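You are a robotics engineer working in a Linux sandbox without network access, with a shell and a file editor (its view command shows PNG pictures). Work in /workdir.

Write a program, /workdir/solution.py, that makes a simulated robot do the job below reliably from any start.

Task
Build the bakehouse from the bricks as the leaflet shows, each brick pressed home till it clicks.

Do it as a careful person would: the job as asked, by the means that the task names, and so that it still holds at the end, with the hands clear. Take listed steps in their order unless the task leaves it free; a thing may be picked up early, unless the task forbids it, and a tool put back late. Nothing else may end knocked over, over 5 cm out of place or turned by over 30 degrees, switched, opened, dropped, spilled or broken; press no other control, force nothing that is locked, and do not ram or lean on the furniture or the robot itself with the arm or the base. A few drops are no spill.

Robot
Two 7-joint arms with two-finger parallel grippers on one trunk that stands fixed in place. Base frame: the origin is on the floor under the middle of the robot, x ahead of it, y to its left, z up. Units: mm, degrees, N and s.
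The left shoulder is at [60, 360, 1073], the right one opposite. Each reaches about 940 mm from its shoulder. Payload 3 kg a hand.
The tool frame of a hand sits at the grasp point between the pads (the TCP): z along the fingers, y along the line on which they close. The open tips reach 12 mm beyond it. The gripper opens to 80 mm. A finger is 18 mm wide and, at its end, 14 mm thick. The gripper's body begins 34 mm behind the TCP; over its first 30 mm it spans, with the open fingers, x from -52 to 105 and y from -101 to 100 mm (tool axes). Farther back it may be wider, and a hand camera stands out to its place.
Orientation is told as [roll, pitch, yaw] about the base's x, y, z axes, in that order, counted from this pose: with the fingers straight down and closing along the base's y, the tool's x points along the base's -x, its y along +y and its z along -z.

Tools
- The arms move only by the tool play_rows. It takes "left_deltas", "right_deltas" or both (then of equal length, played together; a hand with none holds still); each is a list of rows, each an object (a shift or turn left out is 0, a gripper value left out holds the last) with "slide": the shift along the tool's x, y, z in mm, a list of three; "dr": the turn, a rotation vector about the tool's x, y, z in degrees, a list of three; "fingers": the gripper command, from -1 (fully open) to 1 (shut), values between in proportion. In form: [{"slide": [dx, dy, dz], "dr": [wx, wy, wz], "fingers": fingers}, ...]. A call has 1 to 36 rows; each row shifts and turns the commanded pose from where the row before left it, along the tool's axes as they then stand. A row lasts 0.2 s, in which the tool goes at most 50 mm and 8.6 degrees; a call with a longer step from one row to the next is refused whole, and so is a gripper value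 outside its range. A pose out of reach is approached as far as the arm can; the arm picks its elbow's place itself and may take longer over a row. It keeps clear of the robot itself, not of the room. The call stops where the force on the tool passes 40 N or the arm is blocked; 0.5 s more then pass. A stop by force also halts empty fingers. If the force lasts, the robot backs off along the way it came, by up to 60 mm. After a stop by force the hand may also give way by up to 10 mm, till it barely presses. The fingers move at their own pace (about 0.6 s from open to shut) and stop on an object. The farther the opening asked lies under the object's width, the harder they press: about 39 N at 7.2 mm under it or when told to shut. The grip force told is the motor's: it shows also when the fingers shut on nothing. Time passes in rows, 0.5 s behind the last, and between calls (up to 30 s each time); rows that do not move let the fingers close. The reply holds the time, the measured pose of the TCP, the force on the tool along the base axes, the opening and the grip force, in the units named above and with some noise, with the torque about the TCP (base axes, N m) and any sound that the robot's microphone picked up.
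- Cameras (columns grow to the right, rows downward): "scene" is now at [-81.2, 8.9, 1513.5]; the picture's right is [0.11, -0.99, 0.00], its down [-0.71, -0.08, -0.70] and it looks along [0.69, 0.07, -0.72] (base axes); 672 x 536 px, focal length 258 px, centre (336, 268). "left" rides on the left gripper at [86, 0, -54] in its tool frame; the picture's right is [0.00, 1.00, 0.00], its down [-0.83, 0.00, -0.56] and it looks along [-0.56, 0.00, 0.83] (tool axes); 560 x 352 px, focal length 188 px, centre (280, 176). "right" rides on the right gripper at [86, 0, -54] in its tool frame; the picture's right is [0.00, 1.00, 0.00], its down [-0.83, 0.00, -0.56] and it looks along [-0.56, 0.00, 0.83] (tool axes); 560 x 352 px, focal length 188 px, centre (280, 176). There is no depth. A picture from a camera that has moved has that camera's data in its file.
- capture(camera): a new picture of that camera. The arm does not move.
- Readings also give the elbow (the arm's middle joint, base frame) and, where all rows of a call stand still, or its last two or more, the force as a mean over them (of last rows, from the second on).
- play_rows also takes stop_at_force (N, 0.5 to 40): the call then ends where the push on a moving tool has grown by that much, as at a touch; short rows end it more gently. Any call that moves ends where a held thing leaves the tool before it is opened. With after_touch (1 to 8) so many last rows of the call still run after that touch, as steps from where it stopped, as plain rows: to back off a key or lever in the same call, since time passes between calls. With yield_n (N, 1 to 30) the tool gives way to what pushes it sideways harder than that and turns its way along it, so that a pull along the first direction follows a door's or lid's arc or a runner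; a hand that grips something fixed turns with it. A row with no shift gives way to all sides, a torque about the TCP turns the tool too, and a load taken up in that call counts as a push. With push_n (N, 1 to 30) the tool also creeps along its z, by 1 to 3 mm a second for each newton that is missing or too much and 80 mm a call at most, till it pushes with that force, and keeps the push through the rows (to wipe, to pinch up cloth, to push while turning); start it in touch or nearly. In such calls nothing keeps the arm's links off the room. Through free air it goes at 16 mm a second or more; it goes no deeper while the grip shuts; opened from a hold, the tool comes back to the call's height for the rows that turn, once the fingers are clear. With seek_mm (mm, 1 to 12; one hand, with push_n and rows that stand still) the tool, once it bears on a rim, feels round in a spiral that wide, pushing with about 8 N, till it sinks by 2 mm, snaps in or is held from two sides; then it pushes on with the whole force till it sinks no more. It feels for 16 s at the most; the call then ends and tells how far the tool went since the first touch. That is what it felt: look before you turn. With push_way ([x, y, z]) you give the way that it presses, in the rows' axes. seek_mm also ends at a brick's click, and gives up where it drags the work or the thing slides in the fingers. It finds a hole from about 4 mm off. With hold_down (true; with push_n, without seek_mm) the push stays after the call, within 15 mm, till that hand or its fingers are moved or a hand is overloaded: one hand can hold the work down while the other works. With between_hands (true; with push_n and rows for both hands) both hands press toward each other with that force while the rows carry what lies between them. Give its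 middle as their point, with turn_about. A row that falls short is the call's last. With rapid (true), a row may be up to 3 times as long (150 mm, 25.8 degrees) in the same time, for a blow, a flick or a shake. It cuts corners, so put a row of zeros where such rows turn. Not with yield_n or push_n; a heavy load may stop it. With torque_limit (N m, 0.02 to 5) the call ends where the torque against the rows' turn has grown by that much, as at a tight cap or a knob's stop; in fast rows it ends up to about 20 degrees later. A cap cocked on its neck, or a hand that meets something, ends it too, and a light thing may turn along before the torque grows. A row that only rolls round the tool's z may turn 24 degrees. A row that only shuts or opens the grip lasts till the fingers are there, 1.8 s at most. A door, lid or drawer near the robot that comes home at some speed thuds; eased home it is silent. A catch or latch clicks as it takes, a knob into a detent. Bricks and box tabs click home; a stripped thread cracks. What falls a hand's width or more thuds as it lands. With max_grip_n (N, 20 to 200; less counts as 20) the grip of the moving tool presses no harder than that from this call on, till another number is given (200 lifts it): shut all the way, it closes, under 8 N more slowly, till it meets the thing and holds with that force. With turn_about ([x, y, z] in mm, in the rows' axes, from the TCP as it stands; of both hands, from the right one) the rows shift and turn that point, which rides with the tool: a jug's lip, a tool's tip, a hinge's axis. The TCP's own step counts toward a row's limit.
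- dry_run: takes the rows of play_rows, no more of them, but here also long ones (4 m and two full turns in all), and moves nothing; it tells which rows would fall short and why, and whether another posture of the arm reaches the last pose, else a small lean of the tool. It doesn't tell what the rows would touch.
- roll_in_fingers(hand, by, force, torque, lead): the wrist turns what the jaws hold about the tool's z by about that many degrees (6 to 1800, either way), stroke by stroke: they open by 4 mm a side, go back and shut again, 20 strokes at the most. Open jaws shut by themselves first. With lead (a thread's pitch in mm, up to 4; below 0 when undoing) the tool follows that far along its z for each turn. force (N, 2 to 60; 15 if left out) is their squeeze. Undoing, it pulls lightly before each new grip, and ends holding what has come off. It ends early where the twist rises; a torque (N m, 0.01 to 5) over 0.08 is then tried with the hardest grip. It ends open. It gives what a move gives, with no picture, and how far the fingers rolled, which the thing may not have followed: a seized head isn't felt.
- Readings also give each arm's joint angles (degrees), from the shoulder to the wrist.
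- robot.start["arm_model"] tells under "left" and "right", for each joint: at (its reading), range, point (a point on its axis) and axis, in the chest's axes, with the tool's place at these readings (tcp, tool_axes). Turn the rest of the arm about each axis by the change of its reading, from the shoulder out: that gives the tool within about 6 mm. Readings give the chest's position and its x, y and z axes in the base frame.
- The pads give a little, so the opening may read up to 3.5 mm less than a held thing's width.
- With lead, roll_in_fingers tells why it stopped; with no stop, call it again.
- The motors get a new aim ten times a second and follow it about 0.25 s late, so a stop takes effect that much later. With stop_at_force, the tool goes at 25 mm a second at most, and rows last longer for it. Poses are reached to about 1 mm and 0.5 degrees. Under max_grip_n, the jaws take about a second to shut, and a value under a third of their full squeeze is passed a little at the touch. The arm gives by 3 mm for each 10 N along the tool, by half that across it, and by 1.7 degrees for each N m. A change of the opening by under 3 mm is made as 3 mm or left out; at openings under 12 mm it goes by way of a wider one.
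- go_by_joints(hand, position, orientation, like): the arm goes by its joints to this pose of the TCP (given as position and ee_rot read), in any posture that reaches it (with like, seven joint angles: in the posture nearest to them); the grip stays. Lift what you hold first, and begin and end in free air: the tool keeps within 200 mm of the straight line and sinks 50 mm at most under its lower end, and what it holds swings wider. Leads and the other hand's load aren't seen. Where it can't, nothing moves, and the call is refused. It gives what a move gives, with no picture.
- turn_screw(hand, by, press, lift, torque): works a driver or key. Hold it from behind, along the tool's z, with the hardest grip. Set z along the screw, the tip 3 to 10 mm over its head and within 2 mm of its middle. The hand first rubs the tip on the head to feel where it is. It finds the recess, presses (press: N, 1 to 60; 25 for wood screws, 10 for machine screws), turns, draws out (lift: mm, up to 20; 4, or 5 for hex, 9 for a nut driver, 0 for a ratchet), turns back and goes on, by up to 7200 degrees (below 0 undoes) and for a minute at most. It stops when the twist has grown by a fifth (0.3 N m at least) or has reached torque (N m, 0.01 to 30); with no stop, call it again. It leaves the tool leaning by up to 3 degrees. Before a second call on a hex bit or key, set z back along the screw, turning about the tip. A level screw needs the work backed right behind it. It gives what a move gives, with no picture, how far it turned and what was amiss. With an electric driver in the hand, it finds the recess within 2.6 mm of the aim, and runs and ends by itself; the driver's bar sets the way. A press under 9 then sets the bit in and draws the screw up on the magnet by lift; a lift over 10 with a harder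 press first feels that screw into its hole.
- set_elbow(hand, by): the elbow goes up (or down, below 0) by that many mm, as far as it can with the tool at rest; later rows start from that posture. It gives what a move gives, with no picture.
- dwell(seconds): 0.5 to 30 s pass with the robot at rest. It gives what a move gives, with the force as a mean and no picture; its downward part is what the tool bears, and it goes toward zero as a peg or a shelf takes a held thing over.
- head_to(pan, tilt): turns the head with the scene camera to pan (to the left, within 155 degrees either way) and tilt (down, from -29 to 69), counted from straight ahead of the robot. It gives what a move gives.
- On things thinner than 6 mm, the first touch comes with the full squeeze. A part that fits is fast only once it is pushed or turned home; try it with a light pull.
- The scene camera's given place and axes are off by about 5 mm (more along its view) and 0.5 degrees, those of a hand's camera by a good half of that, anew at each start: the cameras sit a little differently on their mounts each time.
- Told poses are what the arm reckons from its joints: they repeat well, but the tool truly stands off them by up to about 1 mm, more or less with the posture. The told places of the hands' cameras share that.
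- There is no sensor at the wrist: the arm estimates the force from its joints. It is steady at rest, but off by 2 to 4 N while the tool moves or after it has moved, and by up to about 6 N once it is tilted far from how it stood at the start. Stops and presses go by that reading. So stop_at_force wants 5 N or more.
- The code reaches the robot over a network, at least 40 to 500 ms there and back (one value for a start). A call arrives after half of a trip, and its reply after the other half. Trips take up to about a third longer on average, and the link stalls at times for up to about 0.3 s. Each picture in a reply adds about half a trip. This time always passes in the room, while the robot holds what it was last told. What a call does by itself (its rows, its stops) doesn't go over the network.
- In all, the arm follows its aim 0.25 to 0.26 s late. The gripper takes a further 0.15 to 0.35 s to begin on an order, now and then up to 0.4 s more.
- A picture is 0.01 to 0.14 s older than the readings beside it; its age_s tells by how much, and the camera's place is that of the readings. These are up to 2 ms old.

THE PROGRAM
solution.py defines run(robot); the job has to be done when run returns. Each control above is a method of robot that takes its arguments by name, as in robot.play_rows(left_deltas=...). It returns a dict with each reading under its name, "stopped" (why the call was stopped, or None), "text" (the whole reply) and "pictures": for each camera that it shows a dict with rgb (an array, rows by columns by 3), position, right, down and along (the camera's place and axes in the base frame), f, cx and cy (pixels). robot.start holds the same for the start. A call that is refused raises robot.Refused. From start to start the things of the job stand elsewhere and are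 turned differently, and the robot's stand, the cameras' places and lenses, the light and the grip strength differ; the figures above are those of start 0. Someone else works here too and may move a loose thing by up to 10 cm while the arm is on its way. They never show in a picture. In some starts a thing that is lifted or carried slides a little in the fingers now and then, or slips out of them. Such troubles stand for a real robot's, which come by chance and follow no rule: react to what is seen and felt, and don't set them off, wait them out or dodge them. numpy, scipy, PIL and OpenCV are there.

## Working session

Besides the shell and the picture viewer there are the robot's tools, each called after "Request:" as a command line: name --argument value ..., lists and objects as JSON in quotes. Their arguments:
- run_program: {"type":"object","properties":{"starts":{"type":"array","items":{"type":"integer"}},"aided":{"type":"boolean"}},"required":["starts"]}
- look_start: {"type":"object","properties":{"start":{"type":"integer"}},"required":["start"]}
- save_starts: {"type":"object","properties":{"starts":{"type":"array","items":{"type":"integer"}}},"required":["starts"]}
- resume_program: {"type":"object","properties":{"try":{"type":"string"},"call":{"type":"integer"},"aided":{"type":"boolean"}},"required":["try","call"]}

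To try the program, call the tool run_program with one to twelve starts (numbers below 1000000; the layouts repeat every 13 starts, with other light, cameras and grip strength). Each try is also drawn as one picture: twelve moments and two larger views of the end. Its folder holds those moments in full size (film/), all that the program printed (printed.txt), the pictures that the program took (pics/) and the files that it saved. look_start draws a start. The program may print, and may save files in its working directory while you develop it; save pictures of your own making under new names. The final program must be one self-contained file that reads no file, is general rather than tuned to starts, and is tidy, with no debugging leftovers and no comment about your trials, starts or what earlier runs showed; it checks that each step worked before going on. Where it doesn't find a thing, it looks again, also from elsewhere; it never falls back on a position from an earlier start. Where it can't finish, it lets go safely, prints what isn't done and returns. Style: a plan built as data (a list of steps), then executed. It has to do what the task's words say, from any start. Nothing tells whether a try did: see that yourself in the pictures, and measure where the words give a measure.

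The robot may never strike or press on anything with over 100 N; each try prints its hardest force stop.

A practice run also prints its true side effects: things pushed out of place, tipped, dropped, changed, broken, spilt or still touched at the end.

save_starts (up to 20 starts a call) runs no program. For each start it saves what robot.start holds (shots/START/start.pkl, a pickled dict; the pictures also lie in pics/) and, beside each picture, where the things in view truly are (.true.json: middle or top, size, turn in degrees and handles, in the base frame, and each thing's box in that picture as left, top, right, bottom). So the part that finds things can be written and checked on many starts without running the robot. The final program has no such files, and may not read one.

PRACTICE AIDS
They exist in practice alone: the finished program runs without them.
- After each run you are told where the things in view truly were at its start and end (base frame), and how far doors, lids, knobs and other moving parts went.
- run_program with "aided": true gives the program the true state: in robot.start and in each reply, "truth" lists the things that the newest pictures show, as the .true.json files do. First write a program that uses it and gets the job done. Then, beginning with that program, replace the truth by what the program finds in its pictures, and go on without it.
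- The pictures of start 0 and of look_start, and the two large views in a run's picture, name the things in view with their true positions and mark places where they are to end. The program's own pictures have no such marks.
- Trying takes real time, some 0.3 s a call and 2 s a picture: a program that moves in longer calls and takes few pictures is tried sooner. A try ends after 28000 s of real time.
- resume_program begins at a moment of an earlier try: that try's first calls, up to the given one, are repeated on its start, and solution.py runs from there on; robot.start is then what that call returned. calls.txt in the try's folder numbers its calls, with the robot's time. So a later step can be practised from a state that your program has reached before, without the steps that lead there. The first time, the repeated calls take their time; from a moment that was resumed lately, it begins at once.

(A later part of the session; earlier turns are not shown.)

```bash
cd /workdir && cat src/b_vision.py
```

```text
# ------------------------------------------------------------------------------------------
# Pictures

CAMERA_IN_TOOL = pose((86.3, 0, -54.1)) @ pose(turn=(0, 0, 90)) @ pose(turn=(-34.2, 0, 0))
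UNSEEN, TABLE, GREENISH, NEUTRAL, REDDISH, WARM = range(6)
ON_TABLE = (10, 10, 1, 0, 0, 10)
FINE = 4  # drawings are made this many times finer than the picture


def blur(image, sigma):
    return cv2.GaussianBlur(image, (0, 0), sigma)


def weighted_blur(image, weight, sigma):
    weight = weight.astype(np.float32)
    return blur(image * weight[..., None], sigma) / (blur(weight, sigma)[..., None] + 1e-12)


def disc(radius):
    return cv2.getStructuringElement(cv2.MORPH_ELLIPSE, (2 * int(radius) + 1,) * 2)


def grown(mask, radius):
    return cv2.dilate(np.uint8(mask), disc(radius)) > 0


def opened(mask, radius):
    return cv2.morphologyEx(np.uint8(mask), cv2.MORPH_OPEN, disc(radius)) > 0


def pixels_of(mask):
    return cv2.findNonZero(np.uint8(mask))[:, 0] + 0.5


def finger_pieces(width):
    """Convex pieces that cover both fingers, in the tool frame."""
    pieces = []
    for side in (-1, 1):
        def ys(inner, outer):
            return side * (width / 2 + inner), side * (width / 2 + outer)
        pieces += [corners((-9.5, 9.5), ys(0, 14.5), (-5.5, 13)),
                   np.r_[corners((-10, 10), ys(8, 15), (-5,)), corners((-12, 12), ys(17, 27), (-22,))],
                   corners((-12, 12), ys(10, 27), (-40, -19))]
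    return pieces


class View:
    """A hand camera's picture, with its pixels sorted into colour families."""

    def __init__(self, picture, mount, width):
        self.rgb = picture["rgb"].astype(np.float32)
        self.focal, self.centre = picture["f"], np.array([picture["cx"], picture["cy"]])
        self.size = np.array(self.rgb.shape[1::-1])
        axes = np.stack([picture["right"], picture["down"], picture["along"]], 1)
        self.told = pose(picture["position"], Rotation.from_matrix(axes).as_rotvec(degrees=True))
        self.tool = self.told @ inv(CAMERA_IN_TOOL)
        self.width = width
        self.use_mount(mount)
        self.sort_colours()

    def use_mount(self, mount):
        self.camera = self.told @ mount
        self.eye = self.camera[:3, 3]
        self.from_base = inv(self.camera)
        pieces = finger_pieces(self.width) + [corners((-22, 22), (-105, 105), (-45, -31))]
        self.hand = self.cover([carry(self.tool, piece) for piece in pieces], 3)

    def project(self, points):
        seen = carry(self.from_base, points)
        return seen[..., :2] / np.maximum(seen[..., 2:], 5) * self.focal + self.centre

    def on_plane(self, pixels, z):
        flat_rays = (np.asarray(pixels, float) - self.centre) / self.focal
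        rays = np.concatenate([flat_rays, np.ones_like(flat_rays[..., :1])], -1) @ self.camera[:3, :3].T
        return self.eye + rays * (z - self.eye[2]) / np.minimum(rays[..., 2:], -1e-3)

    def cover(self, pieces, margin=0):
        """The pixels that convex pieces (points in the base frame) cover."""
        mask = np.zeros(self.size[::-1], np.uint8)
        for piece in pieces:
            cv2.fillConvexPoly(mask, np.round((hull(self.project(piece)) - 0.5) * 8).astype(np.int32), 1, shift=3)
        return cv2.dilate(mask, disc(margin)) > 0

    @property
    def blind(self):
        """The pixels that tell nothing about the table: the hand, the room and the picture's rim."""
        return self.hand | grown(np.pad(self.over_table[1:-1, 1:-1] == 0, 1, constant_values=True), 1)

    def sort_colours(self):
        """The purple table top serves as the reference that takes the colour cast out. A blurred
        edge pixel goes to the table or to the part, whichever makes up most of its colour."""
        smooth = blur(self.rgb, 0.6)
        red, green, blue = np.log(smooth + 8).transpose(2, 0, 1)
        purple = ((red + blue) / 2 - green > 0.14) & (blue > green + 0.03) & (red < blue + 0.35) & ~self.hand
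        reference = np.median(smooth[purple], 0) if purple.sum() > 500 else (118, 96, 133)
        smooth = smooth / np.float32(reference) * np.float32((120, 90, 150))
        self.logs = np.log(smooth + 8)
        family = self.families(self.logs)
        other = opened(family != TABLE, 1)
        near = grown(other, 3)
        ground = weighted_blur(smooth, ~near + 1e-4 * ~other, 4)
        part = weighted_blur(smooth, other * norm(smooth - ground, axis=-1) ** 2, 1.3)
        share = ((smooth - ground) * (part - ground)).sum(-1) / (norm(part - ground, axis=-1) ** 2 + 1)
        on_top = ~grown(~other, 1) | other & (share > 0.3) | near & (share > 0.5)
        gaps = [cv2.distanceTransform(np.uint8(~opened(family == f, 2 if f == REDDISH else 1)), cv2.DIST_L2, 3)
                for f in range(GREENISH, WARM + 1)]
        self.family = np.where(on_top, GREENISH + np.argmin(gaps, 0), TABLE).astype(np.uint8)
        bare = opened(~on_top & ~self.hand, 5)
        self.over_table = np.zeros(bare.shape, np.uint8)
        if bare.any():
            cv2.fillConvexPoly(self.over_table, np.int32(hull(pixels_of(bare))), 1)

    def families(self, logs):
        a, b = self.chroma(logs)
        return np.select([logs.max(-1) < 3.6, (logs[..., 2] > 3.9) & (0.45 * a + 0.89 * b > 0.21) & (a < 0.45) & (a > -0.05), a < -0.16,
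                          (np.hypot(a, b) < 0.27) | (b > a), b > -0.45 * a], [NEUTRAL, TABLE, GREENISH, NEUTRAL, REDDISH], WARM)

    @staticmethod
    def chroma(logs):
        return logs[..., 0] - logs[..., 1] - 0.09, logs[..., 2] - logs[..., 1] - 0.13

    def colour_of(self, patch):
        """The name of a patch's colour. Glare pales it, so its most saturated pixels give the hue."""
        inner = next(core for core in (~grown(~patch, 2), ~grown(~patch, 1), patch) if core.sum() >= min(12, patch.sum()))
        ground = grown(patch, 12) & ~grown(patch, 5) & (self.family == TABLE)
        logs = self.logs[inner] - (np.median(self.logs[ground].mean(1)) if ground.any() else 4.75)
        a, b = self.chroma(logs)
        saturation = np.hypot(a, b)
        if np.percentile(saturation, 85) < 0.3:
            dark, light = np.percentile(logs.mean(1), (15, 80))
            return "white" if light > 0.37 else "black" if dark < -1.25 else "grey"
        vivid = saturation >= np.median(saturation)
        hue = np.degrees(np.median(np.arctan2(-b[vivid], a[vivid])))
        if abs(hue) > 105:
            return "green"
        if hue < 20 and np.percentile(saturation, 85) > 0.75:
            return "red"
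        if np.median(logs[:, 0]) < 0.08:
            return "brown" if hue > 0 and np.percentile(logs[:, 0], 85) > -1.0 else "black"
        return "yellow" if hue > 70 else "orange"

    def from_above(self, image, z, origin, shape, step):
        """An image laid out on the level z: columns run along x, rows along y."""
        grid = np.array([[step, 0, origin[0]], [0, step, origin[1]], [0, 0, z], [0, 0, 1]])
        lens = np.array([[self.focal, 0, self.centre[0] - 0.5], [0, self.focal, self.centre[1] - 0.5], [0, 0, 1]])
        to_pixels = lens @ self.from_base[:3] @ grid
        laid = cv2.warpPerspective(image.astype(np.float32), to_pixels, shape,
                                   flags=cv2.INTER_LINEAR | cv2.WARP_INVERSE_MAP)
        columns, rows = np.meshgrid(np.arange(shape[0]), np.arange(shape[1]))
        return laid * (to_pixels[2, 0] * columns + to_pixels[2, 1] * rows + to_pixels[2, 2] > 1)


def match_outline(view, kind, patch, hidden, guess, radius, yaw_range):
    """The place and yaw near a guessed pose at which a part's outline best covers a patch."""
    evidence = np.where(patch, 1, np.where(hidden, 0, np.where(view.family == TABLE, -1, -0.3)))
    z, middle = guess[2, 3] + kind.height / 2, guess[:2, 3]
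    step = np.clip(norm(kind.half) / 25, 1, 2)
    count = 0 if kind.form == "round" else int(yaw_range / np.clip(250 / norm(kind.half), 3, 8)) + 1
    centred = shifted(guess, -guess[:3, 3])
    turns = [flat(0, 0, 0, yaw) @ centred for yaw in np.linspace(-yaw_range, yaw_range, 2 * count + 1) * bool(count)]
    outlines = []
    for turn in turns:
        rays = carry(turn, kind.shell) + guess[:3, 3] - view.eye
        outlines.append(hull(view.eye + rays * (z - view.eye[2]) / np.minimum(rays[:, 2:], -1)) - middle)
    inner = int(min(np.abs(np.concatenate(outlines)).max(), 200) / step) + 2
    reach = int(radius / step) + 1
    laid = view.from_above(evidence, z, middle - (inner + reach) * step, (2 * (inner + reach) + 1,) * 2, step)
    best = (-np.inf, guess)
    for turn, outline in zip(turns, outlines):
        stamp = np.zeros((2 * inner + 1,) * 2, np.uint8)
        cv2.fillConvexPoly(stamp, np.round((outline / step + inner) * 8).astype(np.int32), 1, shift=3)
        scores = cv2.matchTemplate(laid, stamp.astype(np.float32), cv2.TM_CCORR)
        top = scores.max()
        if top > best[0]:
            rows, columns = np.nonzero(scores >= top - 0.002 * abs(top))
            place = middle + (np.array([columns.mean(), rows.mean()]) - reach) * step
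            best = (top, shifted(turn, (*place, guess[2, 3])))
    return best[1]


def fit_rim(view, kind, patch, hidden, guess, leeway):
    """Refines a part's pose until its outline runs along the border between a patch and the table."""
    table = (view.family == TABLE) & ~hidden & ~patch
    rim = [pixels_of(border) + half
           for border, half in (((patch[:, 1:] & table[:, :-1]) | (patch[:, :-1] & table[:, 1:]), (0.5, 0)),
                                ((patch[1:] & table[:-1]) | (patch[:-1] & table[1:]), (0, 0.5))) if border.any()]
    if sum(map(len, rim)) < 20:
        return guess
    rim = np.concatenate(rim)
    rim = rim[::len(rim) // 250 + 1]
    spread = np.diag(leeway)[np.flatnonzero(leeway)]

    def placed(values):
        change = values @ spread
        return guess @ pose(change[:3], change[3:])

    def errors(values):
        pixels = view.project(carry(placed(values), kind.shell))
        outline = pixels[cv2.convexHull(np.float32(pixels), returnPoints=False)[:, 0]]
        normals = (np.roll(outline, -1, 0) - outline)[:, ::-1] * (1, -1)
        normals /= norm(normals, axis=1, keepdims=True) + 1e-9
        outside = (rim @ normals.T - (outline * normals).sum(1)).max(1)
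        return np.r_[np.arcsinh(outside - 0.7), 2 * values]

    return placed(least_squares(errors, np.zeros(len(spread)), loss="soft_l1", x_scale=0.1, max_nfev=20, ftol=1e-4).x)


def draw(canvas, solid, placed, focal, centre, first_shade):
    """Paints a solid's shade numbers; placed is its pose in the camera frame."""
    def paint(polygons, shade):
        seen = carry(placed, polygons)
        seen = seen[seen[..., 2].min(1) > 10]
        if len(seen):
            pixels = (seen[..., :2] / seen[..., 2:] * focal + centre) * FINE - 0.5
            cv2.fillPoly(canvas, list(np.round(pixels * 16).astype(np.int32)), int(first_shade + shade), shift=4)

    eye = inv(placed)[:3, 3]
    for polygons, normal, shade in solid.faces:
        facing = (eye - polygons[:, 0]) @ normal > 0
        if facing.any():
            paint(polygons[facing], shade)
    sight = eye - solid.holes
    slip = sight[:, :2] * HOLE_DEPTH / (np.abs(sight[:, 2:]) + HOLE_DEPTH)
    shows = (norm(slip, axis=1) < 1.9 * HOLE_RADIUS) & (sight[:, 2] > 0)
    if shows.any():
        slip = slip[shows]
        angles = (np.arctan2(slip[:, 1:], slip[:, :1])
                  + np.arccos(norm(slip, axis=1, keepdims=True) / 2 / HOLE_RADIUS) * np.linspace(-1, 1, 7))
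        arc = np.stack([np.cos(angles), np.sin(angles)], -1) * HOLE_RADIUS
        floor = np.concatenate([arc, slip[:, None] - arc[:, 1:-1]], 1)
        paint(solid.holes[shows][:, None] + np.pad(floor, ((0, 0), (0, 0), (0, 1))), HOLE_FLOOR)


Fit = namedtuple("Fit", "pose information misfit")


def fit_looks(view, group, guess, leeway, scales, hidden, behind=(), prior=None):
    """Refines the pose of a rigid group of parts until its drawing matches the picture.

    group lists (kind, pose in the group), behind lists (solid, pose in the base frame) in drawing
    order. leeway gives the spread of the six pose values about the prior (0 holds one fixed).
    The faces' colours are fitted too, and only local contrast counts, so shadows and glare do not.
    """
    leeway = np.array(leeway, float)
    free = np.flatnonzero(leeway)
    prior = guess if prior is None else prior
    points = np.concatenate([carry(at, kind.box) for kind, at in group])
    pixels = view.project(carry(guess, points))
    low = np.clip(pixels.min(0) - 12, 0, view.size - 24).astype(int)
    high = np.clip(pixels.max(0) + 12, low + 24, view.size).astype(int)
    window = np.s_[low[1]:high[1], low[0]:high[0]]
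    size = tuple(int(n) for n in high - low)
    usable = ~hidden[window]
    eye = carry(inv(guess), view.eye)
    group = sorted(group, key=lambda part: (round(part[1][2, 3]), -norm(part[1][:3, 3] - eye)))
    backdrop = np.zeros((size[1] * FINE, size[0] * FINE), np.uint8)
    for i, (solid, at) in enumerate(behind):
        draw(backdrop, solid, view.from_base @ at, view.focal, view.centre - low, 1 + i * SHADES)
    own = 1 + len(behind) * SHADES
    mm_per_pixel = norm(eye - points.mean(0)) / view.focal
    nudges = 0.6 * mm_per_pixel * np.r_[np.ones(3), np.full(3, 57.3 / norm(points, axis=1).mean())]

    def drawing(at):
        canvas = backdrop.copy()
        for i, (kind, local) in enumerate(group):
            draw(canvas, kind, view.from_base @ at @ local, view.focal, view.centre - low, own + i * SHADES)
        return canvas

    def shrunk(image):
        return cv2.resize(image, size, interpolation=cv2.INTER_AREA).astype(np.float32)

    result = Fit(guess, None, 1.0)
    for scale in scales:
        soft = np.hypot(scale, 0.6)
        canvas = drawing(result.pose)
        seen = blur(view.rgb[window], scale)
        near = cv2.dilate(shrunk(cv2.compare(canvas, own, cv2.CMP_GE)), disc(2 * scale + 2)) > 0
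        near &= usable
        if near.sum() < 40:
            return Fit(guess, None, 1.0)
        shades = np.flatnonzero(cv2.calcHist([canvas], [0], None, [256], [0, 256]))
        shares = np.stack([blur(shrunk(cv2.compare(canvas, int(s), cv2.CMP_EQ)), soft)[near] / 255 for s in shades], 1)
        kernel = (int(6 * soft + 2) | 1,) * 2
        weight = near.astype(np.float32)[..., None]

        def local_mean(image):
            def spread(values):
                return cv2.blur(cv2.blur(values, kernel), kernel).reshape(values.shape)
            return spread(image * weight) / (spread(weight) + 1e-4)

        for _ in range(2):
            weighted = shares * weight[near]
            means = weighted.T @ seen[near] / (weighted.sum(0)[:, None] + 1e-6)
            colours = np.linalg.solve(weighted.T @ shares + 0.3 * np.eye(len(shades)),
                                      weighted.T @ seen[near] + 0.3 * means)
            model = np.zeros_like(seen)
            model[near] = shares @ colours
            seen_detail, model_detail = seen - local_mean(seen), model - local_mean(model)
            gain = np.clip((local_mean(seen_detail * model_detail) + 10) / (local_mean(model_detail ** 2) + 10), 0, 3)
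            residual = seen_detail - gain * model_detail
            error = local_mean((residual ** 2).sum(-1, keepdims=True))
            weight = near[..., None] / (1 + error / (3 * np.median(error[near]) + 4))
        palette = np.zeros((256, 1, 3), np.uint8)
        palette[shades, 0] = np.clip(0.8 * colours + 20, 0, 255)
        slopes = []
        for i in free:
            nudge = np.eye(6)[i] * nudges[i] * soft
            ahead, back = (shrunk(cv2.applyColorMap(drawing(result.pose @ pose(d[:3], d[3:])), palette))
                           for d in (nudge, -nudge))
            change = blur(ahead - back, soft) / (0.8 * 2 * nudge[i])
            slopes.append((gain * (change - local_mean(change)))[near].ravel())
        slopes, weights, errors = np.array(slopes, float), np.repeat(weight[near], 3), residual[near].ravel()
        weights = weights / (np.average(errors ** 2, weights=weights) * 12 * np.pi * soft ** 2 + 1e-6)
        information = np.zeros((6, 6))
        information[np.ix_(free, free)] = (slopes * weights) @ slopes.T
        stiffness = leeway[free] ** -2
        step = np.zeros(6)
        step[free] = np.linalg.solve(information[np.ix_(free, free)] + np.diag(stiffness),
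                                     slopes @ (weights * errors) - stiffness * six(inv(prior) @ result.pose)[free])
        misfit = np.sqrt((errors ** 2).sum() / ((seen_detail[near] ** 2).sum() + 1e-6))
        result = Fit(result.pose @ pose(step[:3], step[3:]), information, misfit)
    return result


Sighting = namedtuple("Sighting", "kind pose score distance patch cut")


def patches_of(mask):
    mask = cv2.morphologyEx(np.uint8(mask), cv2.MORPH_CLOSE, disc(1))
    contours = cv2.findContours(np.uint8(opened(mask, 2)), cv2.RETR_EXTERNAL, cv2.CHAIN_APPROX_SIMPLE)[0]
    return [cv2.drawContours(np.zeros_like(mask), [contour], 0, 1, -1) > 0 for contour in contours]


def readings_of(view, patch, table, hidden):
    """The parts that would explain a patch, the best first."""
    outline = hull(view.on_plane(hull(pixels_of(patch)), table + 10))
    middle = flat(*(outline.max(0) + outline.min(0)) / 2, table)
    distance = norm(middle[:3, 3] - view.eye)
    if (not 120 < cv2.contourArea(outline) < 32000 or np.ptp(outline, axis=0).max() > 300
            or distance > 2.2 * (view.eye[2] - table)):
        return []
    colour = view.colour_of(patch)
    cut = grown(patch, 3)[hidden].any()
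    readings = [Sighting(UNKNOWN, middle, 0.65, distance, patch, cut)]
    for kind in KINDS:
        if kind.colour == colour:
            at = match_outline(view, kind, patch, hidden, middle, 14, kind.period / 2)
            at = fit_rim(view, kind, patch, hidden, at, ON_TABLE)
            drawn = view.cover([carry(at, kind.shell)])
            shown = drawn & (patch | ~hidden & (view.family == TABLE))
            whole = shown.sum() / (cv2.contourArea(hull(view.project(carry(at, kind.shell)))) + 1)
            score = (shown & patch).sum() / (shown | patch).sum() * min(1, whole + 0.12)
            readings.append(Sighting(kind, at, score, distance, patch, cut))
    return sorted(readings, key=lambda reading: -reading.score)


def sight_parts(view, table, hidden):
    """What lies on the table in one picture; a patch that no part fits is an unknown thing."""
    sightings = []
    for patch in patches_of((view.family != TABLE) & ~hidden):
        found = readings_of(view, patch, table, hidden)[:1]
        if found and found[0].score < 0.78:
            pieces = [piece for family in range(GREENISH, WARM + 1) for piece in patches_of(patch & (view.family == family))]
            split = [s for piece in pieces if len(pieces) > 1 for s in readings_of(view, piece, table, hidden)[:1]]
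            if any(s.score > found[0].score + 0.1 for s in split):
                found = split
        sightings += [s for s in found if not s.cut or s.score > 0.78 and s.kind is not ROUND]
    return sightings


def examine(view, sighting, table, hidden):
    """Fits a sighted part closely. Kinds and turns with a like outline are told apart by their looks."""
    trials = []
    for reading in readings_of(view, sighting.patch, table, hidden):
        kind = reading.kind
        if kind is not UNKNOWN and reading.score > sighting.score - 0.12:
            turns = (0, 180) if kind is ROOF else (0, 90, 180, 270) if kind is YELLOW else (0,)
            for turn in turns:
                guess = match_outline(view, kind, sighting.patch, hidden, reading.pose @ flat(0, 0, 0, turn), 12, 20)
                guess = fit_rim(view, kind, sighting.patch, hidden, guess, ON_TABLE)
                trials.append((kind, fit_looks(view, [(kind, np.eye(4))], guess, ON_TABLE, (1.4, 0.9), hidden)))
    if not trials:
        return UNKNOWN, Fit(sighting.pose, None, 1.0)
    kind, fit = min(trials, key=lambda trial: trial[1].misfit)
    return kind, fit_looks(view, [(kind, np.eye(4))], fit.pose, ON_TABLE, (0.8, 0.7), hidden)


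def measure(view, group, guess, hidden, leeway, radius=15, yaw_range=9):
    """Fits the first part of a group, with the rest on it, within a radius of a guessed pose.
    Returns None for a poor fit; one that glare spoils still counts if the outline agrees."""
    kind, scales = group[0][0], (1.2, 0.8, 0.7)
    stuff = view.family == GREENISH if kind is BASE else view.family != TABLE
    rough = guess
    if radius:
        near = view.cover([carry(guess, kind.shell)])
        patches = [patch for patch in patches_of(stuff & ~hidden) if (patch & near).sum() > 0.15 * patch.sum()]
        if not patches:
            return None
        patch = np.any(patches, 0) & stuff
        outside = hidden | (view.family != TABLE) & ~patch
        rough = match_outline(view, kind, patch, outside, guess, radius, yaw_range)
        rough = fit_rim(view, kind, patch, outside, rough, np.multiply(leeway, (1, 1, 1, 0, 0, 1)))
        scales = (2.2, 1.6) + scales
    fit = fit_looks(view, group, rough, leeway, scales, hidden, prior=level(rough, guess[2, 3]))
    drawn = view.cover([carry(fit.pose, kind.shell)])
    shown = ~hidden & ~view.cover([carry(fit.pose @ at, other.shell) for other, at in group[1:]], 2)
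    wrong = ~grown(~drawn, 2) & (view.family == TABLE) | grown(drawn, 8) & ~grown(drawn, 4) & stuff
    return fit if fit.misfit < (0.88 if (wrong & shown).sum() < 0.02 * (drawn & shown).sum() else 0.45) else None


def gauge_table(view):
    """The table's height, from how large the base plate looks; None unless all of it is in view."""
    for patch in sorted(patches_of((view.family == GREENISH) & ~view.blind), key=np.sum)[-1:]:
        middle, sides, yaw = cv2.minAreaRect(hull(view.on_plane(hull(pixels_of(patch)), view.eye[2] - 300)))
        if 1.3 < max(sides) / min(sides) < 2 and not grown(patch, 3)[view.blind].any():
            scale = np.sqrt(4 * np.prod(BASE.half) / np.prod(sides))
            place = view.eye + scale * 1.04 * (np.r_[middle, view.eye[2] - 300] - view.eye) - (0, 0, PLATE)
            guess = flat(*place, yaw + 90 * (sides[0] < sides[1]))
            fit = measure(view, [(BASE, np.eye(4))], guess, view.blind, (30, 30, 30, 0, 0, 10))
            return fit and fit.pose[2, 3]
    return None


def solve_mount(sights, guess, doubt):
    """From fits of one part in several views: how the camera really sits on its mount, the part's
    pose, and how badly the views disagree. doubt is how far the guessed height may be off."""
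    floor = np.diag((0.3, 0.3, 0.3, 0.7, 0.7, 0.25)) ** 2
    roots = [inv(np.linalg.cholesky(inv(fit.information + 0.01 * np.eye(6)) + floor)) for _, fit in sights]

    def unpack(values):
        return pose(values[:3], values[3:6]), guess @ flat(*values[6:])

    def errors(values):
        mount, at = unpack(values)
        return np.concatenate([root @ six(inv(view.told @ mount @ view.from_base @ fit.pose) @ at)
                               for root, (view, fit) in zip(roots, sights)]
                              + [values / (3, 3, 5, 0.4, 0.4, 0.4, 100, 100, doubt, 100)])

    result = least_squares(errors, np.zeros(10), loss="soft_l1")
    return *unpack(result.x), np.sqrt(np.mean(result.fun ** 2))
```

```bash
cd /workdir && cat src/d_map.py src/e_planner.py
```

```text
# ------------------------------------------------------------------------------------------
# What is on the table

HAND_BODY = [corners((-22, 22), (-102, 102), (-100, -33)), corners((-53, -20), (-17, 17), (-80, -41)),
             corners((20, 106), (-15, 15), (-100, -46)), corners((-55, 55), (-55, 55), (-220, -100))]
HAND_AXES = np.array([(1, 0, 0), (0, 1, 0), (0, 0, 1), (0, 0.8, 0.6), (0, -0.8, 0.6)])


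def hand_pieces(width):
    return np.array(finger_pieces(width) + HAND_BODY)


def footprint(kind, at):
    return hull(carry(at, kind.box))


def distance_between(one, other):
    """The distance between two convex polygons, at least; below 0 where they overlap."""
    edges = np.concatenate([polygon - np.roll(polygon, 1, 0) for polygon in (one, other)])
    normals = edges[:, ::-1] * (1, -1) / (norm(edges, axis=1, keepdims=True) + 1e-9)
    a, b = one @ normals.T, other @ normals.T
    return np.maximum(a.min(0) - b.max(0), b.min(0) - a.max(0)).max()


class Obstacles:
    """Things as convex columns, which a hand that comes from above has to stay clear of."""

    def __init__(self, things):
        things = list(things) or [(UNKNOWN, flat(0, 0, -1e4))]
        self.points = np.array([carry(at, kind.column) for kind, at in things])
        self.axes = np.array([np.r_[at[:3, :3].T, [at[:3, :3] @ kind.slant]] for kind, at in things])
        self.own = np.einsum("npi,nai->nap", self.points, self.axes)

    def gaps(self, tool, pieces):
        """Each obstacle's least distance from pieces that ride with the tool."""
        def apart(a, b):
            return np.maximum(a.min(-1) - b.max(-1), b.min(-1) - a.max(-1)).max(-1)

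        pieces = carry(tool, pieces)
        hand_axes = HAND_AXES @ tool[:3, :3].T
        by_hand = apart((hand_axes @ pieces.transpose(0, 2, 1))[:, None], hand_axes @ self.points.transpose(0, 2, 1))
        by_own = apart(self.axes @ pieces.transpose(0, 2, 1)[:, None], self.own)
        return np.maximum(by_hand, by_own).min(0)

    def gap(self, tool, pieces):
        return self.gaps(tool, pieces).min()


class Slab:
    """A strip of what stands leaning back beyond the free table top: the leaflet."""

    column = np.array([(x, y, z) for y in (-20, 20)
                       for x, z in ((0, -200), (400, -200), (400, 300), (120, 300), (0, 0))], float)
    slant = np.array([-300, 0, 120]) / np.hypot(300, 120)


class Item:
    """Something loose on the table, with what the pictures so far took it for."""

    def __init__(self, sighting):
        self.votes, self.best = Counter(), {}
        self.add(sighting)

    def add(self, sighting):
        merit = (sighting.score - 0.6) * (300 / sighting.distance) ** 2 * (0.15 if sighting.cut else 1)
        self.votes[sighting.kind] += merit
        if merit > 0.6 * self.best.get(sighting.kind, (0,))[0]:
            self.best[sighting.kind] = (merit, sighting.pose)
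        self.kind = max(self.votes, key=self.votes.get)
        self.pose = self.best[self.kind][1]

    def settle(self, kind, at, weight=2.0):
        """Takes a close measurement, which outweighs the sightings so far."""
        self.votes = Counter({other: 0.3 * votes for other, votes in self.votes.items()})
        self.votes[kind] += max(self.votes.values()) + weight
        self.kind, self.pose, self.best[kind] = kind, at, (weight, at)

    @property
    def footprint(self):
        return footprint(self.kind, self.pose)


class TableMap:
    """The table's height, where its top has been seen, and the loose things on it."""

    CORNER, CELL, SHAPE = np.array([300.0, -900.0]), 5.0, (200, 360)

    def __init__(self, height):
        self.height = height
        self.top = np.zeros(self.SHAPE[::-1], np.uint8)
        self.items = []

    def cells(self, points):
        return np.int32(np.round((points - self.CORNER) / self.CELL))

    def note(self, view, covered):
        """Brings the map up to date with a picture; returns each item with its sighting in it."""
        hidden = view.blind | covered
        bare = (view.family == TABLE) & ~hidden
        laid = view.from_above(opened(bare, 3), self.height, self.CORNER, self.SHAPE, self.CELL)
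        reach = cv2.circle(np.zeros_like(self.top), self.cells(view.eye[:2]).tolist(),
                           int(2.5 * (view.eye[2] - self.height) / self.CELL), 1, -1)
        self.top |= (laid > 0.9) & (reach > 0)
        for item in list(self.items):
            core = view.cover([carry(item.pose, corners((-5, 5), (-5, 5), (2, min(item.kind.height, 9))))])
            if (core & bare).sum() > max(5, 0.7 * core.sum()):
                self.items.remove(item)
        seen = {}
        for sighting in sight_parts(view, self.height, hidden):
            outline = footprint(sighting.kind, sighting.pose)
            middle = sighting.pose[:2, 3]
            same = [item for item in self.items if item not in seen and distance_between(item.footprint, outline) < -6]
            if same:
                item = min(same, key=lambda item: norm(item.pose[:2, 3] - middle))
                item.add(sighting)
            else:
                item = Item(sighting)
                self.items.append(item)
            seen[item] = sighting
        for item in seen:
            self.drop_doubles(item)
        return {item: sighting for item, sighting in seen.items() if item in self.items}

    def drop_doubles(self, item):
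        """Of two items in one place, the one with less support goes."""
        for other in list(self.items):
            if other is not item and item in self.items and distance_between(item.footprint, other.footprint) < -12:
                self.items.remove(min(item, other, key=lambda one: one.votes[one.kind]))

    def mark(self, outline):
        """Counts an outline as table top. What was seen deep inside it was a part of the house."""
        cv2.fillConvexPoly(self.top, self.cells(outline), 1)
        self.items = [item for item in self.items if distance_between(item.footprint, outline) > -8]

    def known_top(self):
        """The table top, with the gaps that things on it leave closed."""
        top = self.top.copy()
        for item in self.items:
            cv2.fillConvexPoly(top, self.cells(item.footprint), 1)
        return cv2.morphologyEx(top, cv2.MORPH_CLOSE, disc(7))

    def backdrop(self):
        """Slabs along the far end of the known top."""
        top, slabs = self.known_top(), []
        for row in range(0, self.SHAPE[1], 8):
            filled = np.r_[top[row:row + 8].all(0), False]
            if filled.sum() > 20:
                first = np.argmax(filled)
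                x, y = self.CORNER + self.CELL * np.array([first + np.argmin(filled[first:]), row + 3.5])
                slabs.append((Slab, flat(x, y, self.height)))
        return slabs
# ------------------------------------------------------------------------------------------
# Deciding what to do next

Grip = namedtuple("Grip", "hand tilt cost")
Pick = namedtuple("Pick", "cost arm start grip")
Carry = namedtuple("Carry", "arm item hand start goal step")
Drag = namedtuple("Drag", "arm item hand width shift")
FINGER_ROOM, MOAT, EASY_REACH = 4.5, 22.0, 10.0
TIP_GAP = {ORANGE: 2.7, BEAM: 1.0, ROOF: 3.0, YELLOW: 3.0}


def opening(kind):
    return 2 * (kind.half[1] + FINGER_ROOM)


def tip_drop(tilt):
    """How far the lowest edge of tilted finger tips lies under the TCP."""
    return TIP * np.cos(np.radians(tilt)) + 9 * abs(np.sin(np.radians(tilt)))


@lru_cache(None)
def grips_of(kind):
    """Hand poses in a part's frame. The fingers close across its width, their tips above the studs it will sit on."""
    grips = []
    itself = Obstacles([(kind, np.eye(4))])
    slope = kind.form == "slope"
    offsets = (0,) if kind is ROUND else (0, -24, 24) if kind.half[0] > 40 else (0, -4, 4)
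    for turn, tilt, offset in product((0, 180) if slope else (0,), (0, 15, -15, 25, 35, 45), offsets):
        gap = min(TIP_GAP.get(kind, 6.5), 3 if tilt > 15 else np.inf)
        hand = hand_pose((offset - 4 * (kind is ROOF), 0, gap + tip_drop(tilt)), turn, tilt)
        if itself.gap(hand, np.array(HAND_BODY)) > 1.5:
            grips.append(Grip(hand, tilt, abs(tilt) / 10 + (tilt < 0) / 2 + abs(offset) / 6))
    return grips


def backed_off(hand):
    """The pose from which the hand takes its last look at what it will grip."""
    return hand @ pose((0, 0, -55))


class Planner:
    """Knows the table and the house so far, and picks the next carry or drag."""

    def __init__(self, arms, table):
        self.arms, self.table = arms, table
        self.base = None
        self.built = []

    @property
    def remaining(self):
        return PLAN[len(self.built):]

    @property
    def loose(self):
        return [item for item in self.table.items if item is not self.base]

    def house(self, base, steps):
        return [(step.kind, base @ step.at) for step in steps]

    def obstacles(self, without=None, base=None, steps=None):
        things = [(item.kind, item.pose) for item in self.loose if item is not without] + self.table.backdrop()
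        if self.base and without is not self.base:
            base = self.base.pose if base is None else base
            things += [(BASE, base)] + self.house(base, self.built if steps is None else steps)
        return Obstacles(things)

    def candidates(self, kind):
        """The items that may be of a kind, the likeliest first."""
        def belief(item):
            return item.votes[kind] / (sum(item.votes.values()) + 0.1)

        return sorted((item for item in self.loose if item.votes[kind] > 0), key=lambda item: -belief(item))

    def step_for(self, item):
        return next((step for step in self.remaining if step.kind is item.kind), None)

    @staticmethod
    @lru_cache(None)
    def fittings(index):
        """For each grip that clears the house at a step: its cost, and the part's and the hand's pose on the plate."""
        step = PLAN[index]
        house = Obstacles((earlier.kind, earlier.at) for earlier in PLAN[:index]
                          if earlier.at[2, 3] + earlier.kind.height > step.at[2, 3] + 1)
        pieces = hand_pieces(opening(step.kind))
        result = {}
        for grip in grips_of(step.kind):
            if grip.tilt <= 15 and abs(grip.hand[0, 3]) < 10:
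                for at in step.kind.stances(step.at):
                    gap = house.gap(at @ grip.hand, pieces)
                    if gap > 2.5:
                        result.setdefault(id(grip), []).append((8 / gap, at, at @ grip.hand))
        return result

    def picks(self, kind, at, obstacles):
        """The ways in which a part that lies at a pose can be gripped, the best first."""
        picks, pieces = [], hand_pieces(opening(kind))
        for start, grip in product(kind.stances(at), grips_of(kind)):
            hand = start @ grip.hand
            arms = [arm for arm in self.arms if arm.reaches(hand) and arm.reaches(backed_off(hand))]
            gap = obstacles.gap(hand, pieces) if arms else 0
            for arm in arms if gap > 1 else ():
                stay = min(norm(six(inv(arm.aim) @ backed_off(hand))) / 100, 0.8)
                strain = max(0, 1.5 - arm.spare_reach(hand) / 20) + (arm.roll(hand) / arm.ROLL_RANGE) ** 6
                picks.append(Pick(grip.cost + 5 / gap + stay + 0.5 * strain, arm, start, grip))
        return sorted(picks, key=lambda pick: pick.cost)

    def direct(self, item, at, step, base, steps):
        """The carry from a pose straight to a step's place, if there is one."""
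        fittings = self.fittings(next(i for i, other in enumerate(PLAN) if other is step))
        best = (np.inf, None)
        for pick in self.picks(step.kind, at, self.obstacles(item, base, steps)):
            for cost, goal, hand in fittings.get(id(pick.grip), ()):
                hand = base @ hand
                if pick.cost + cost < best[0] and pick.arm.reaches(hand, spare=EASY_REACH):
                    cost += pick.cost + (pick.arm.roll(hand) / pick.arm.ROLL_RANGE) ** 4
                    if cost < best[0]:
                        best = (cost, Carry(pick.arm, item, pick.start @ pick.grip.hand, pick.start, goal, step))
        return best[1]

    def placers(self, index, base, shifts=0, spare=0):
        """For each arm, whether it reaches a step's place."""
        hands = [hand for options in self.fittings(index).values() for _, _, hand in options]
        return np.array([np.any([arm.reaches(base @ hand, shifts, EASY_REACH + spare) for hand in hands], 0)
                         for arm in self.arms])

    def in_the_way(self, item, shift):
        """The other things that lie on an item's way, or too near where it ends."""
        goal = item.footprint + shift[:2]
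        way = hull(np.r_[item.footprint, goal])
        return [other for other in self.loose if other is not item and (
            distance_between(other.footprint, goal) < MOAT - 8 * (not shift.any())
            or shift.any() and distance_between(other.footprint, way) < 8)]

    def on_the_top(self, outline, shifts):
        """For each shift, whether an outline lies well within the table top."""
        inside = cv2.distanceTransform(self.table.known_top(), cv2.DIST_L2, 3) * self.table.CELL
        cells = np.clip(self.table.cells(outline + shifts[:, None, :2]), 0, np.subtract(self.table.SHAPE, 1))
        return inside[cells[..., 1], cells[..., 0]].min(1) > 20

    def site_shift(self):
        """Where to the base plate is best slid so that the arms can build on it with the fewest extra moves."""
        shifts = np.array([(x, y, 0) for x in range(-300, 101, 20) for y in range(-400, 401, 20)], float)
        moved = shifts.any(1)
        cost = np.where(moved & ~self.on_the_top(self.base.footprint, shifts), np.inf, moved + norm(shifts, axis=1) / 300)
        taken = []
        for index in range(len(self.built), len(PLAN)):
            can = self.placers(index, self.base.pose, shifts, 14 * moved)
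            item = next((item for item in self.candidates(PLAN[index].kind) if item not in taken), None)
            taken.append(item)
            far = np.array([norm(item.pose[:2, 3] - arm.shoulder[:2]) if item else 0 for arm in self.arms])
            extra = (far > 770) * (1.0 if far.min() < 770 else 0.5 * (far > far.min()))
            cost += np.where(can, extra[:, None], np.inf).min(0)
        best = (np.inf, None)
        for i in np.argsort(cost):
            if cost[i] >= best[0]:
                break
            total = cost[i] + len(self.in_the_way(self.base, shifts[i]))
            if total < best[0]:
                best = (total, shifts[i])
        return best[1]

    def spots(self, item, site):
        """Free poses on the table for a part, the nearest first; they keep clear of the plate and its way."""
        others = [other.footprint for other in self.loose if other is not item]
        plate = footprint(BASE, site)
        zones = [(outline, 26) for outline in others] + [(plate, 50), (hull(np.r_[plate, self.base.footprint]), 24)]
        free = self.table.known_top()
        for outline, _ in zones:
            cv2.fillConvexPoly(free, self.table.cells(outline), 0)
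        room = cv2.distanceTransform(free, cv2.DIST_L2, 3)[::3, ::3] * self.table.CELL
        rows, columns = np.nonzero(room > 22 + min(item.kind.half))
        places = self.table.CORNER + 3 * self.table.CELL * np.c_[columns, rows]
        cost = norm(places - item.pose[:2, 3], axis=1) - 2 * np.minimum(room[rows, columns], 35 + max(item.kind.half))
        nearest = np.min([norm(places - arm.shoulder[:2], axis=1) for arm in self.arms], 0)
        for i in np.argsort(cost):
            for turn in (0, 30, -30, 60, -60, 90, -90, 135, -135, 180) if 480 < nearest[i] < 745 else ():
                at = flat(*places[i], self.table.height, yaw_of(item.pose) + turn)
                outline = footprint(item.kind, at)
                if ((turn or norm(places[i] - item.pose[:2, 3]) > 15)
                        and all(distance_between(outline, zone) > margin for zone, margin in zones)):
                    yield at

    def set_aside(self, item, site, picks=None, avoid=None):
        """A carry to a free spot: one from which the part can be built in later, if there is any."""
        step, obstacles = self.step_for(item), self.obstacles(item)
        picks = self.picks(item.kind, item.pose, obstacles) if picks is None else picks
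        if not picks:
            return None
        index = next((i for i, other in enumerate(PLAN) if other is step), None)
        placers = [arm for arm, can in zip(self.arms, self.placers(index, site)) if can] if step else self.arms
        pieces, fallback, tries = hand_pieces(opening(item.kind)), None, 0
        for at in self.spots(item, site):
            near = any(norm(at[:2, 3] - arm.shoulder[:2]) < 755 for arm in placers)
            if (fallback and not near) or (avoid is not None and distance_between(footprint(item.kind, at), avoid) < 24):
                continue
            for pick in picks[:12]:
                goal = at @ inv(item.pose) @ pick.start
                hand = goal @ pick.grip.hand
                if pick.arm.reaches(hand, spare=EASY_REACH) and obstacles.gap(hand, pieces) > 5:
                    move = Carry(pick.arm, item, pick.start @ pick.grip.hand, pick.start, goal, None)
                    if step is None or near and self.direct(item, at, step, site, PLAN[:index]):
                        return move
                    fallback, tries = fallback or move, tries + near
                    break
            if tries > 150:
                break
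        return fallback

    def shelf_for(self, arm, item):
        """A free pose on the table for the part that an arm holds."""
        obstacles, pieces = self.obstacles(), hand_pieces(opening(item.kind))
        for at in self.spots(item, self.base.pose):
            hand = at @ inv(arm.load.at)
            if arm.reaches(hand, spare=EASY_REACH) and obstacles.gap(hand, pieces) > 5:
                return at
        raise Trouble(f"there is no free spot for the {item.kind.name}")

    def pressing(self, step):
        """An arm and a pose on the plate that put shut fingers on a part's studs, unless these are covered."""
        kind, options = step.kind, []
        top = carry(step.at, (10.5 - kind.half[0] if kind.form == "slope" else 0, 0, kind.height + STUD_HEIGHT))
        higher = Obstacles((other.kind, other.at) for other in self.built if other.at[2, 3] + other.kind.height > top[2])
        for arm, tilt, yaw in product(self.arms, (0, 15, 25, 35), (0, 180, 90, 270)):
            local = hand_pose(top + (0, 0, tip_drop(tilt)), yaw, tilt)
            hand = self.base.pose @ local
            if (higher.gap(local, hand_pieces(SHUT)) > 0.5 and arm.reaches(hand, spare=EASY_REACH / 2)
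                    and arm.reaches(backed_off(hand))):
                away = min(norm(six(inv(arm.aim) @ hand)) / 100, 2)
                options.append((tilt / 10 + (yaw % 180 > 0) + away, arm, local))
        return min(options, key=lambda option: option[0])[1:] if options else None

    def drag(self, item, shift):
        """A way to slide an item by pressing the finger tips on it."""
        if item is self.base:
            width, points = 56, [(u, v) for u in (0, -40, 40) for v in (0, -28, 28)]
            things = self.house(item.pose, self.built)
        else:
            width, points = SHUT, [(10.5 - item.kind.half[0] if item.kind.form == "slope" else 0, 0)]
            things = []
            lever = carry(inv(item.pose), carry(item.pose, (*points[0], 0)) + 11 * shift / norm(shift))
            if (abs(lever[:2]) > item.kind.half).any():
                return None
        pieces, others, own = hand_pieces(width), self.obstacles(item), Obstacles(things)
        best = (np.inf, None)
        for arm, point, tilt, yaw in product(self.arms, points, (0, 15, 25, 35, 45), range(0, 360, 15)):
            place = carry(item.pose, (*point, item.kind.height + STUD_HEIGHT + tip_drop(tilt)))
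            hand = hand_pose(place, yaw_of(item.pose) + yaw, tilt)
            tips = carry(inv(item.pose) @ hand, [(0, side * (width / 2 + 7), 0) for side in (-1, 1)])
            cost = (tilt / 15 + norm(point) / 30 + (arm.roll(hand) / arm.ROLL_RANGE) ** 4
                    + max(0, 1.5 - arm.spare_reach(hand) / 10)
                    + min(norm(six(inv(arm.aim) @ backed_off(hand))) / 100, 0.8))
            if (cost < best[0] and (item is not self.base or (abs(tips[:, :2]) < np.subtract(BASE.half, 6)).all())
                    and arm.reaches(hand, np.array([0 * shift, shift])).all() and arm.reaches(backed_off(hand))
                    and own.gap(hand, pieces) > 4
                    and all(others.gap(shifted(hand, s * shift), pieces) > 2 for s in np.linspace(0, 1, 9))):
                best = (cost, Drag(arm, item, hand, width, shift))
        return best[1]

    def slide_free(self, item, site):
        """Slides a part that no grip gets at to where one does, or first clears its way."""
        options, plate = [], self.base.footprint
        fixed = Obstacles(self.table.backdrop() + [(BASE, self.base.pose)] + self.house(self.base.pose, PLAN))
        for angle, length in product(range(0, 360, 15), (40, 60, 80, 110)):
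            shift = length * np.array([np.cos(np.radians(angle)), np.sin(np.radians(angle)), 0])
            way = hull(np.r_[item.footprint, item.footprint + shift[:2]])
            if (distance_between(way, plate) > min(10, distance_between(item.footprint, plate) - 1)
                    and self.on_the_top(item.footprint, shift[None])[0]
                    and any(pick.arm.reaches(pick.start @ pick.grip.hand, spare=2 * EASY_REACH)
                            for pick in self.picks(item.kind, shifted(item.pose, shift), fixed))):
                blockers = self.in_the_way(item, shift)
                options.append((len(blockers), length, abs(angle - 180), shift, blockers, way))
        for _, _, _, shift, blockers, way in sorted(options, key=lambda option: option[:3]):
            move = self.set_aside(blockers[0], site, avoid=way) if blockers else self.drag(item, shift)
            if move:
                return move
        return None

    def move_away(self, item, site):
        """Any move that gets a part toward a better spot: a carry, clearing its neighbours, or a drag."""
        move = self.set_aside(item, site)
        fixed = Obstacles(self.table.backdrop() + [(BASE, self.base.pose)] + self.house(self.base.pose, self.built))
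        if move is None and self.picks(item.kind, item.pose, fixed):
            room = footprint(UNKNOWN, item.pose @ np.diag([3.0, 3.0, 1, 1]))
            near = sorted((other for other in self.loose if other is not item and distance_between(other.footprint, room) < 20),
                          key=lambda other: distance_between(other.footprint, item.footprint))
            move = next(filter(None, (self.set_aside(other, site, avoid=room) for other in near)), None)
        return move or self.slide_free(item, site)

    def next_move(self, item):
        """The next thing to do toward building an item in as the next step."""
        shift = self.site_shift()
        if shift is None:
            return None
        site = shifted(self.base.pose, shift)
        blockers = self.in_the_way(self.base, shift)
        blockers.sort(key=lambda other: min(norm(other.pose[:3, 3] - arm.aim[:3, 3]) for arm in self.arms))
        move = next(filter(None, (self.move_away(other, site) for other in blockers)), None)
        if move or shift.any():
            return move or self.drag(self.base, shift)
        step, after = self.remaining[0], PLAN[:len(self.built) + 1]
        for other in self.loose:
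            if (other is not item and self.step_for(other) and distance_between(other.footprint, self.base.footprint) < 110
                    and not self.picks(other.kind, other.pose, self.obstacles(other, steps=after))):
                move = move or self.move_away(other, site)
        return move or self.direct(item, item.pose, step, site, self.built) or self.move_away(item, site)
```

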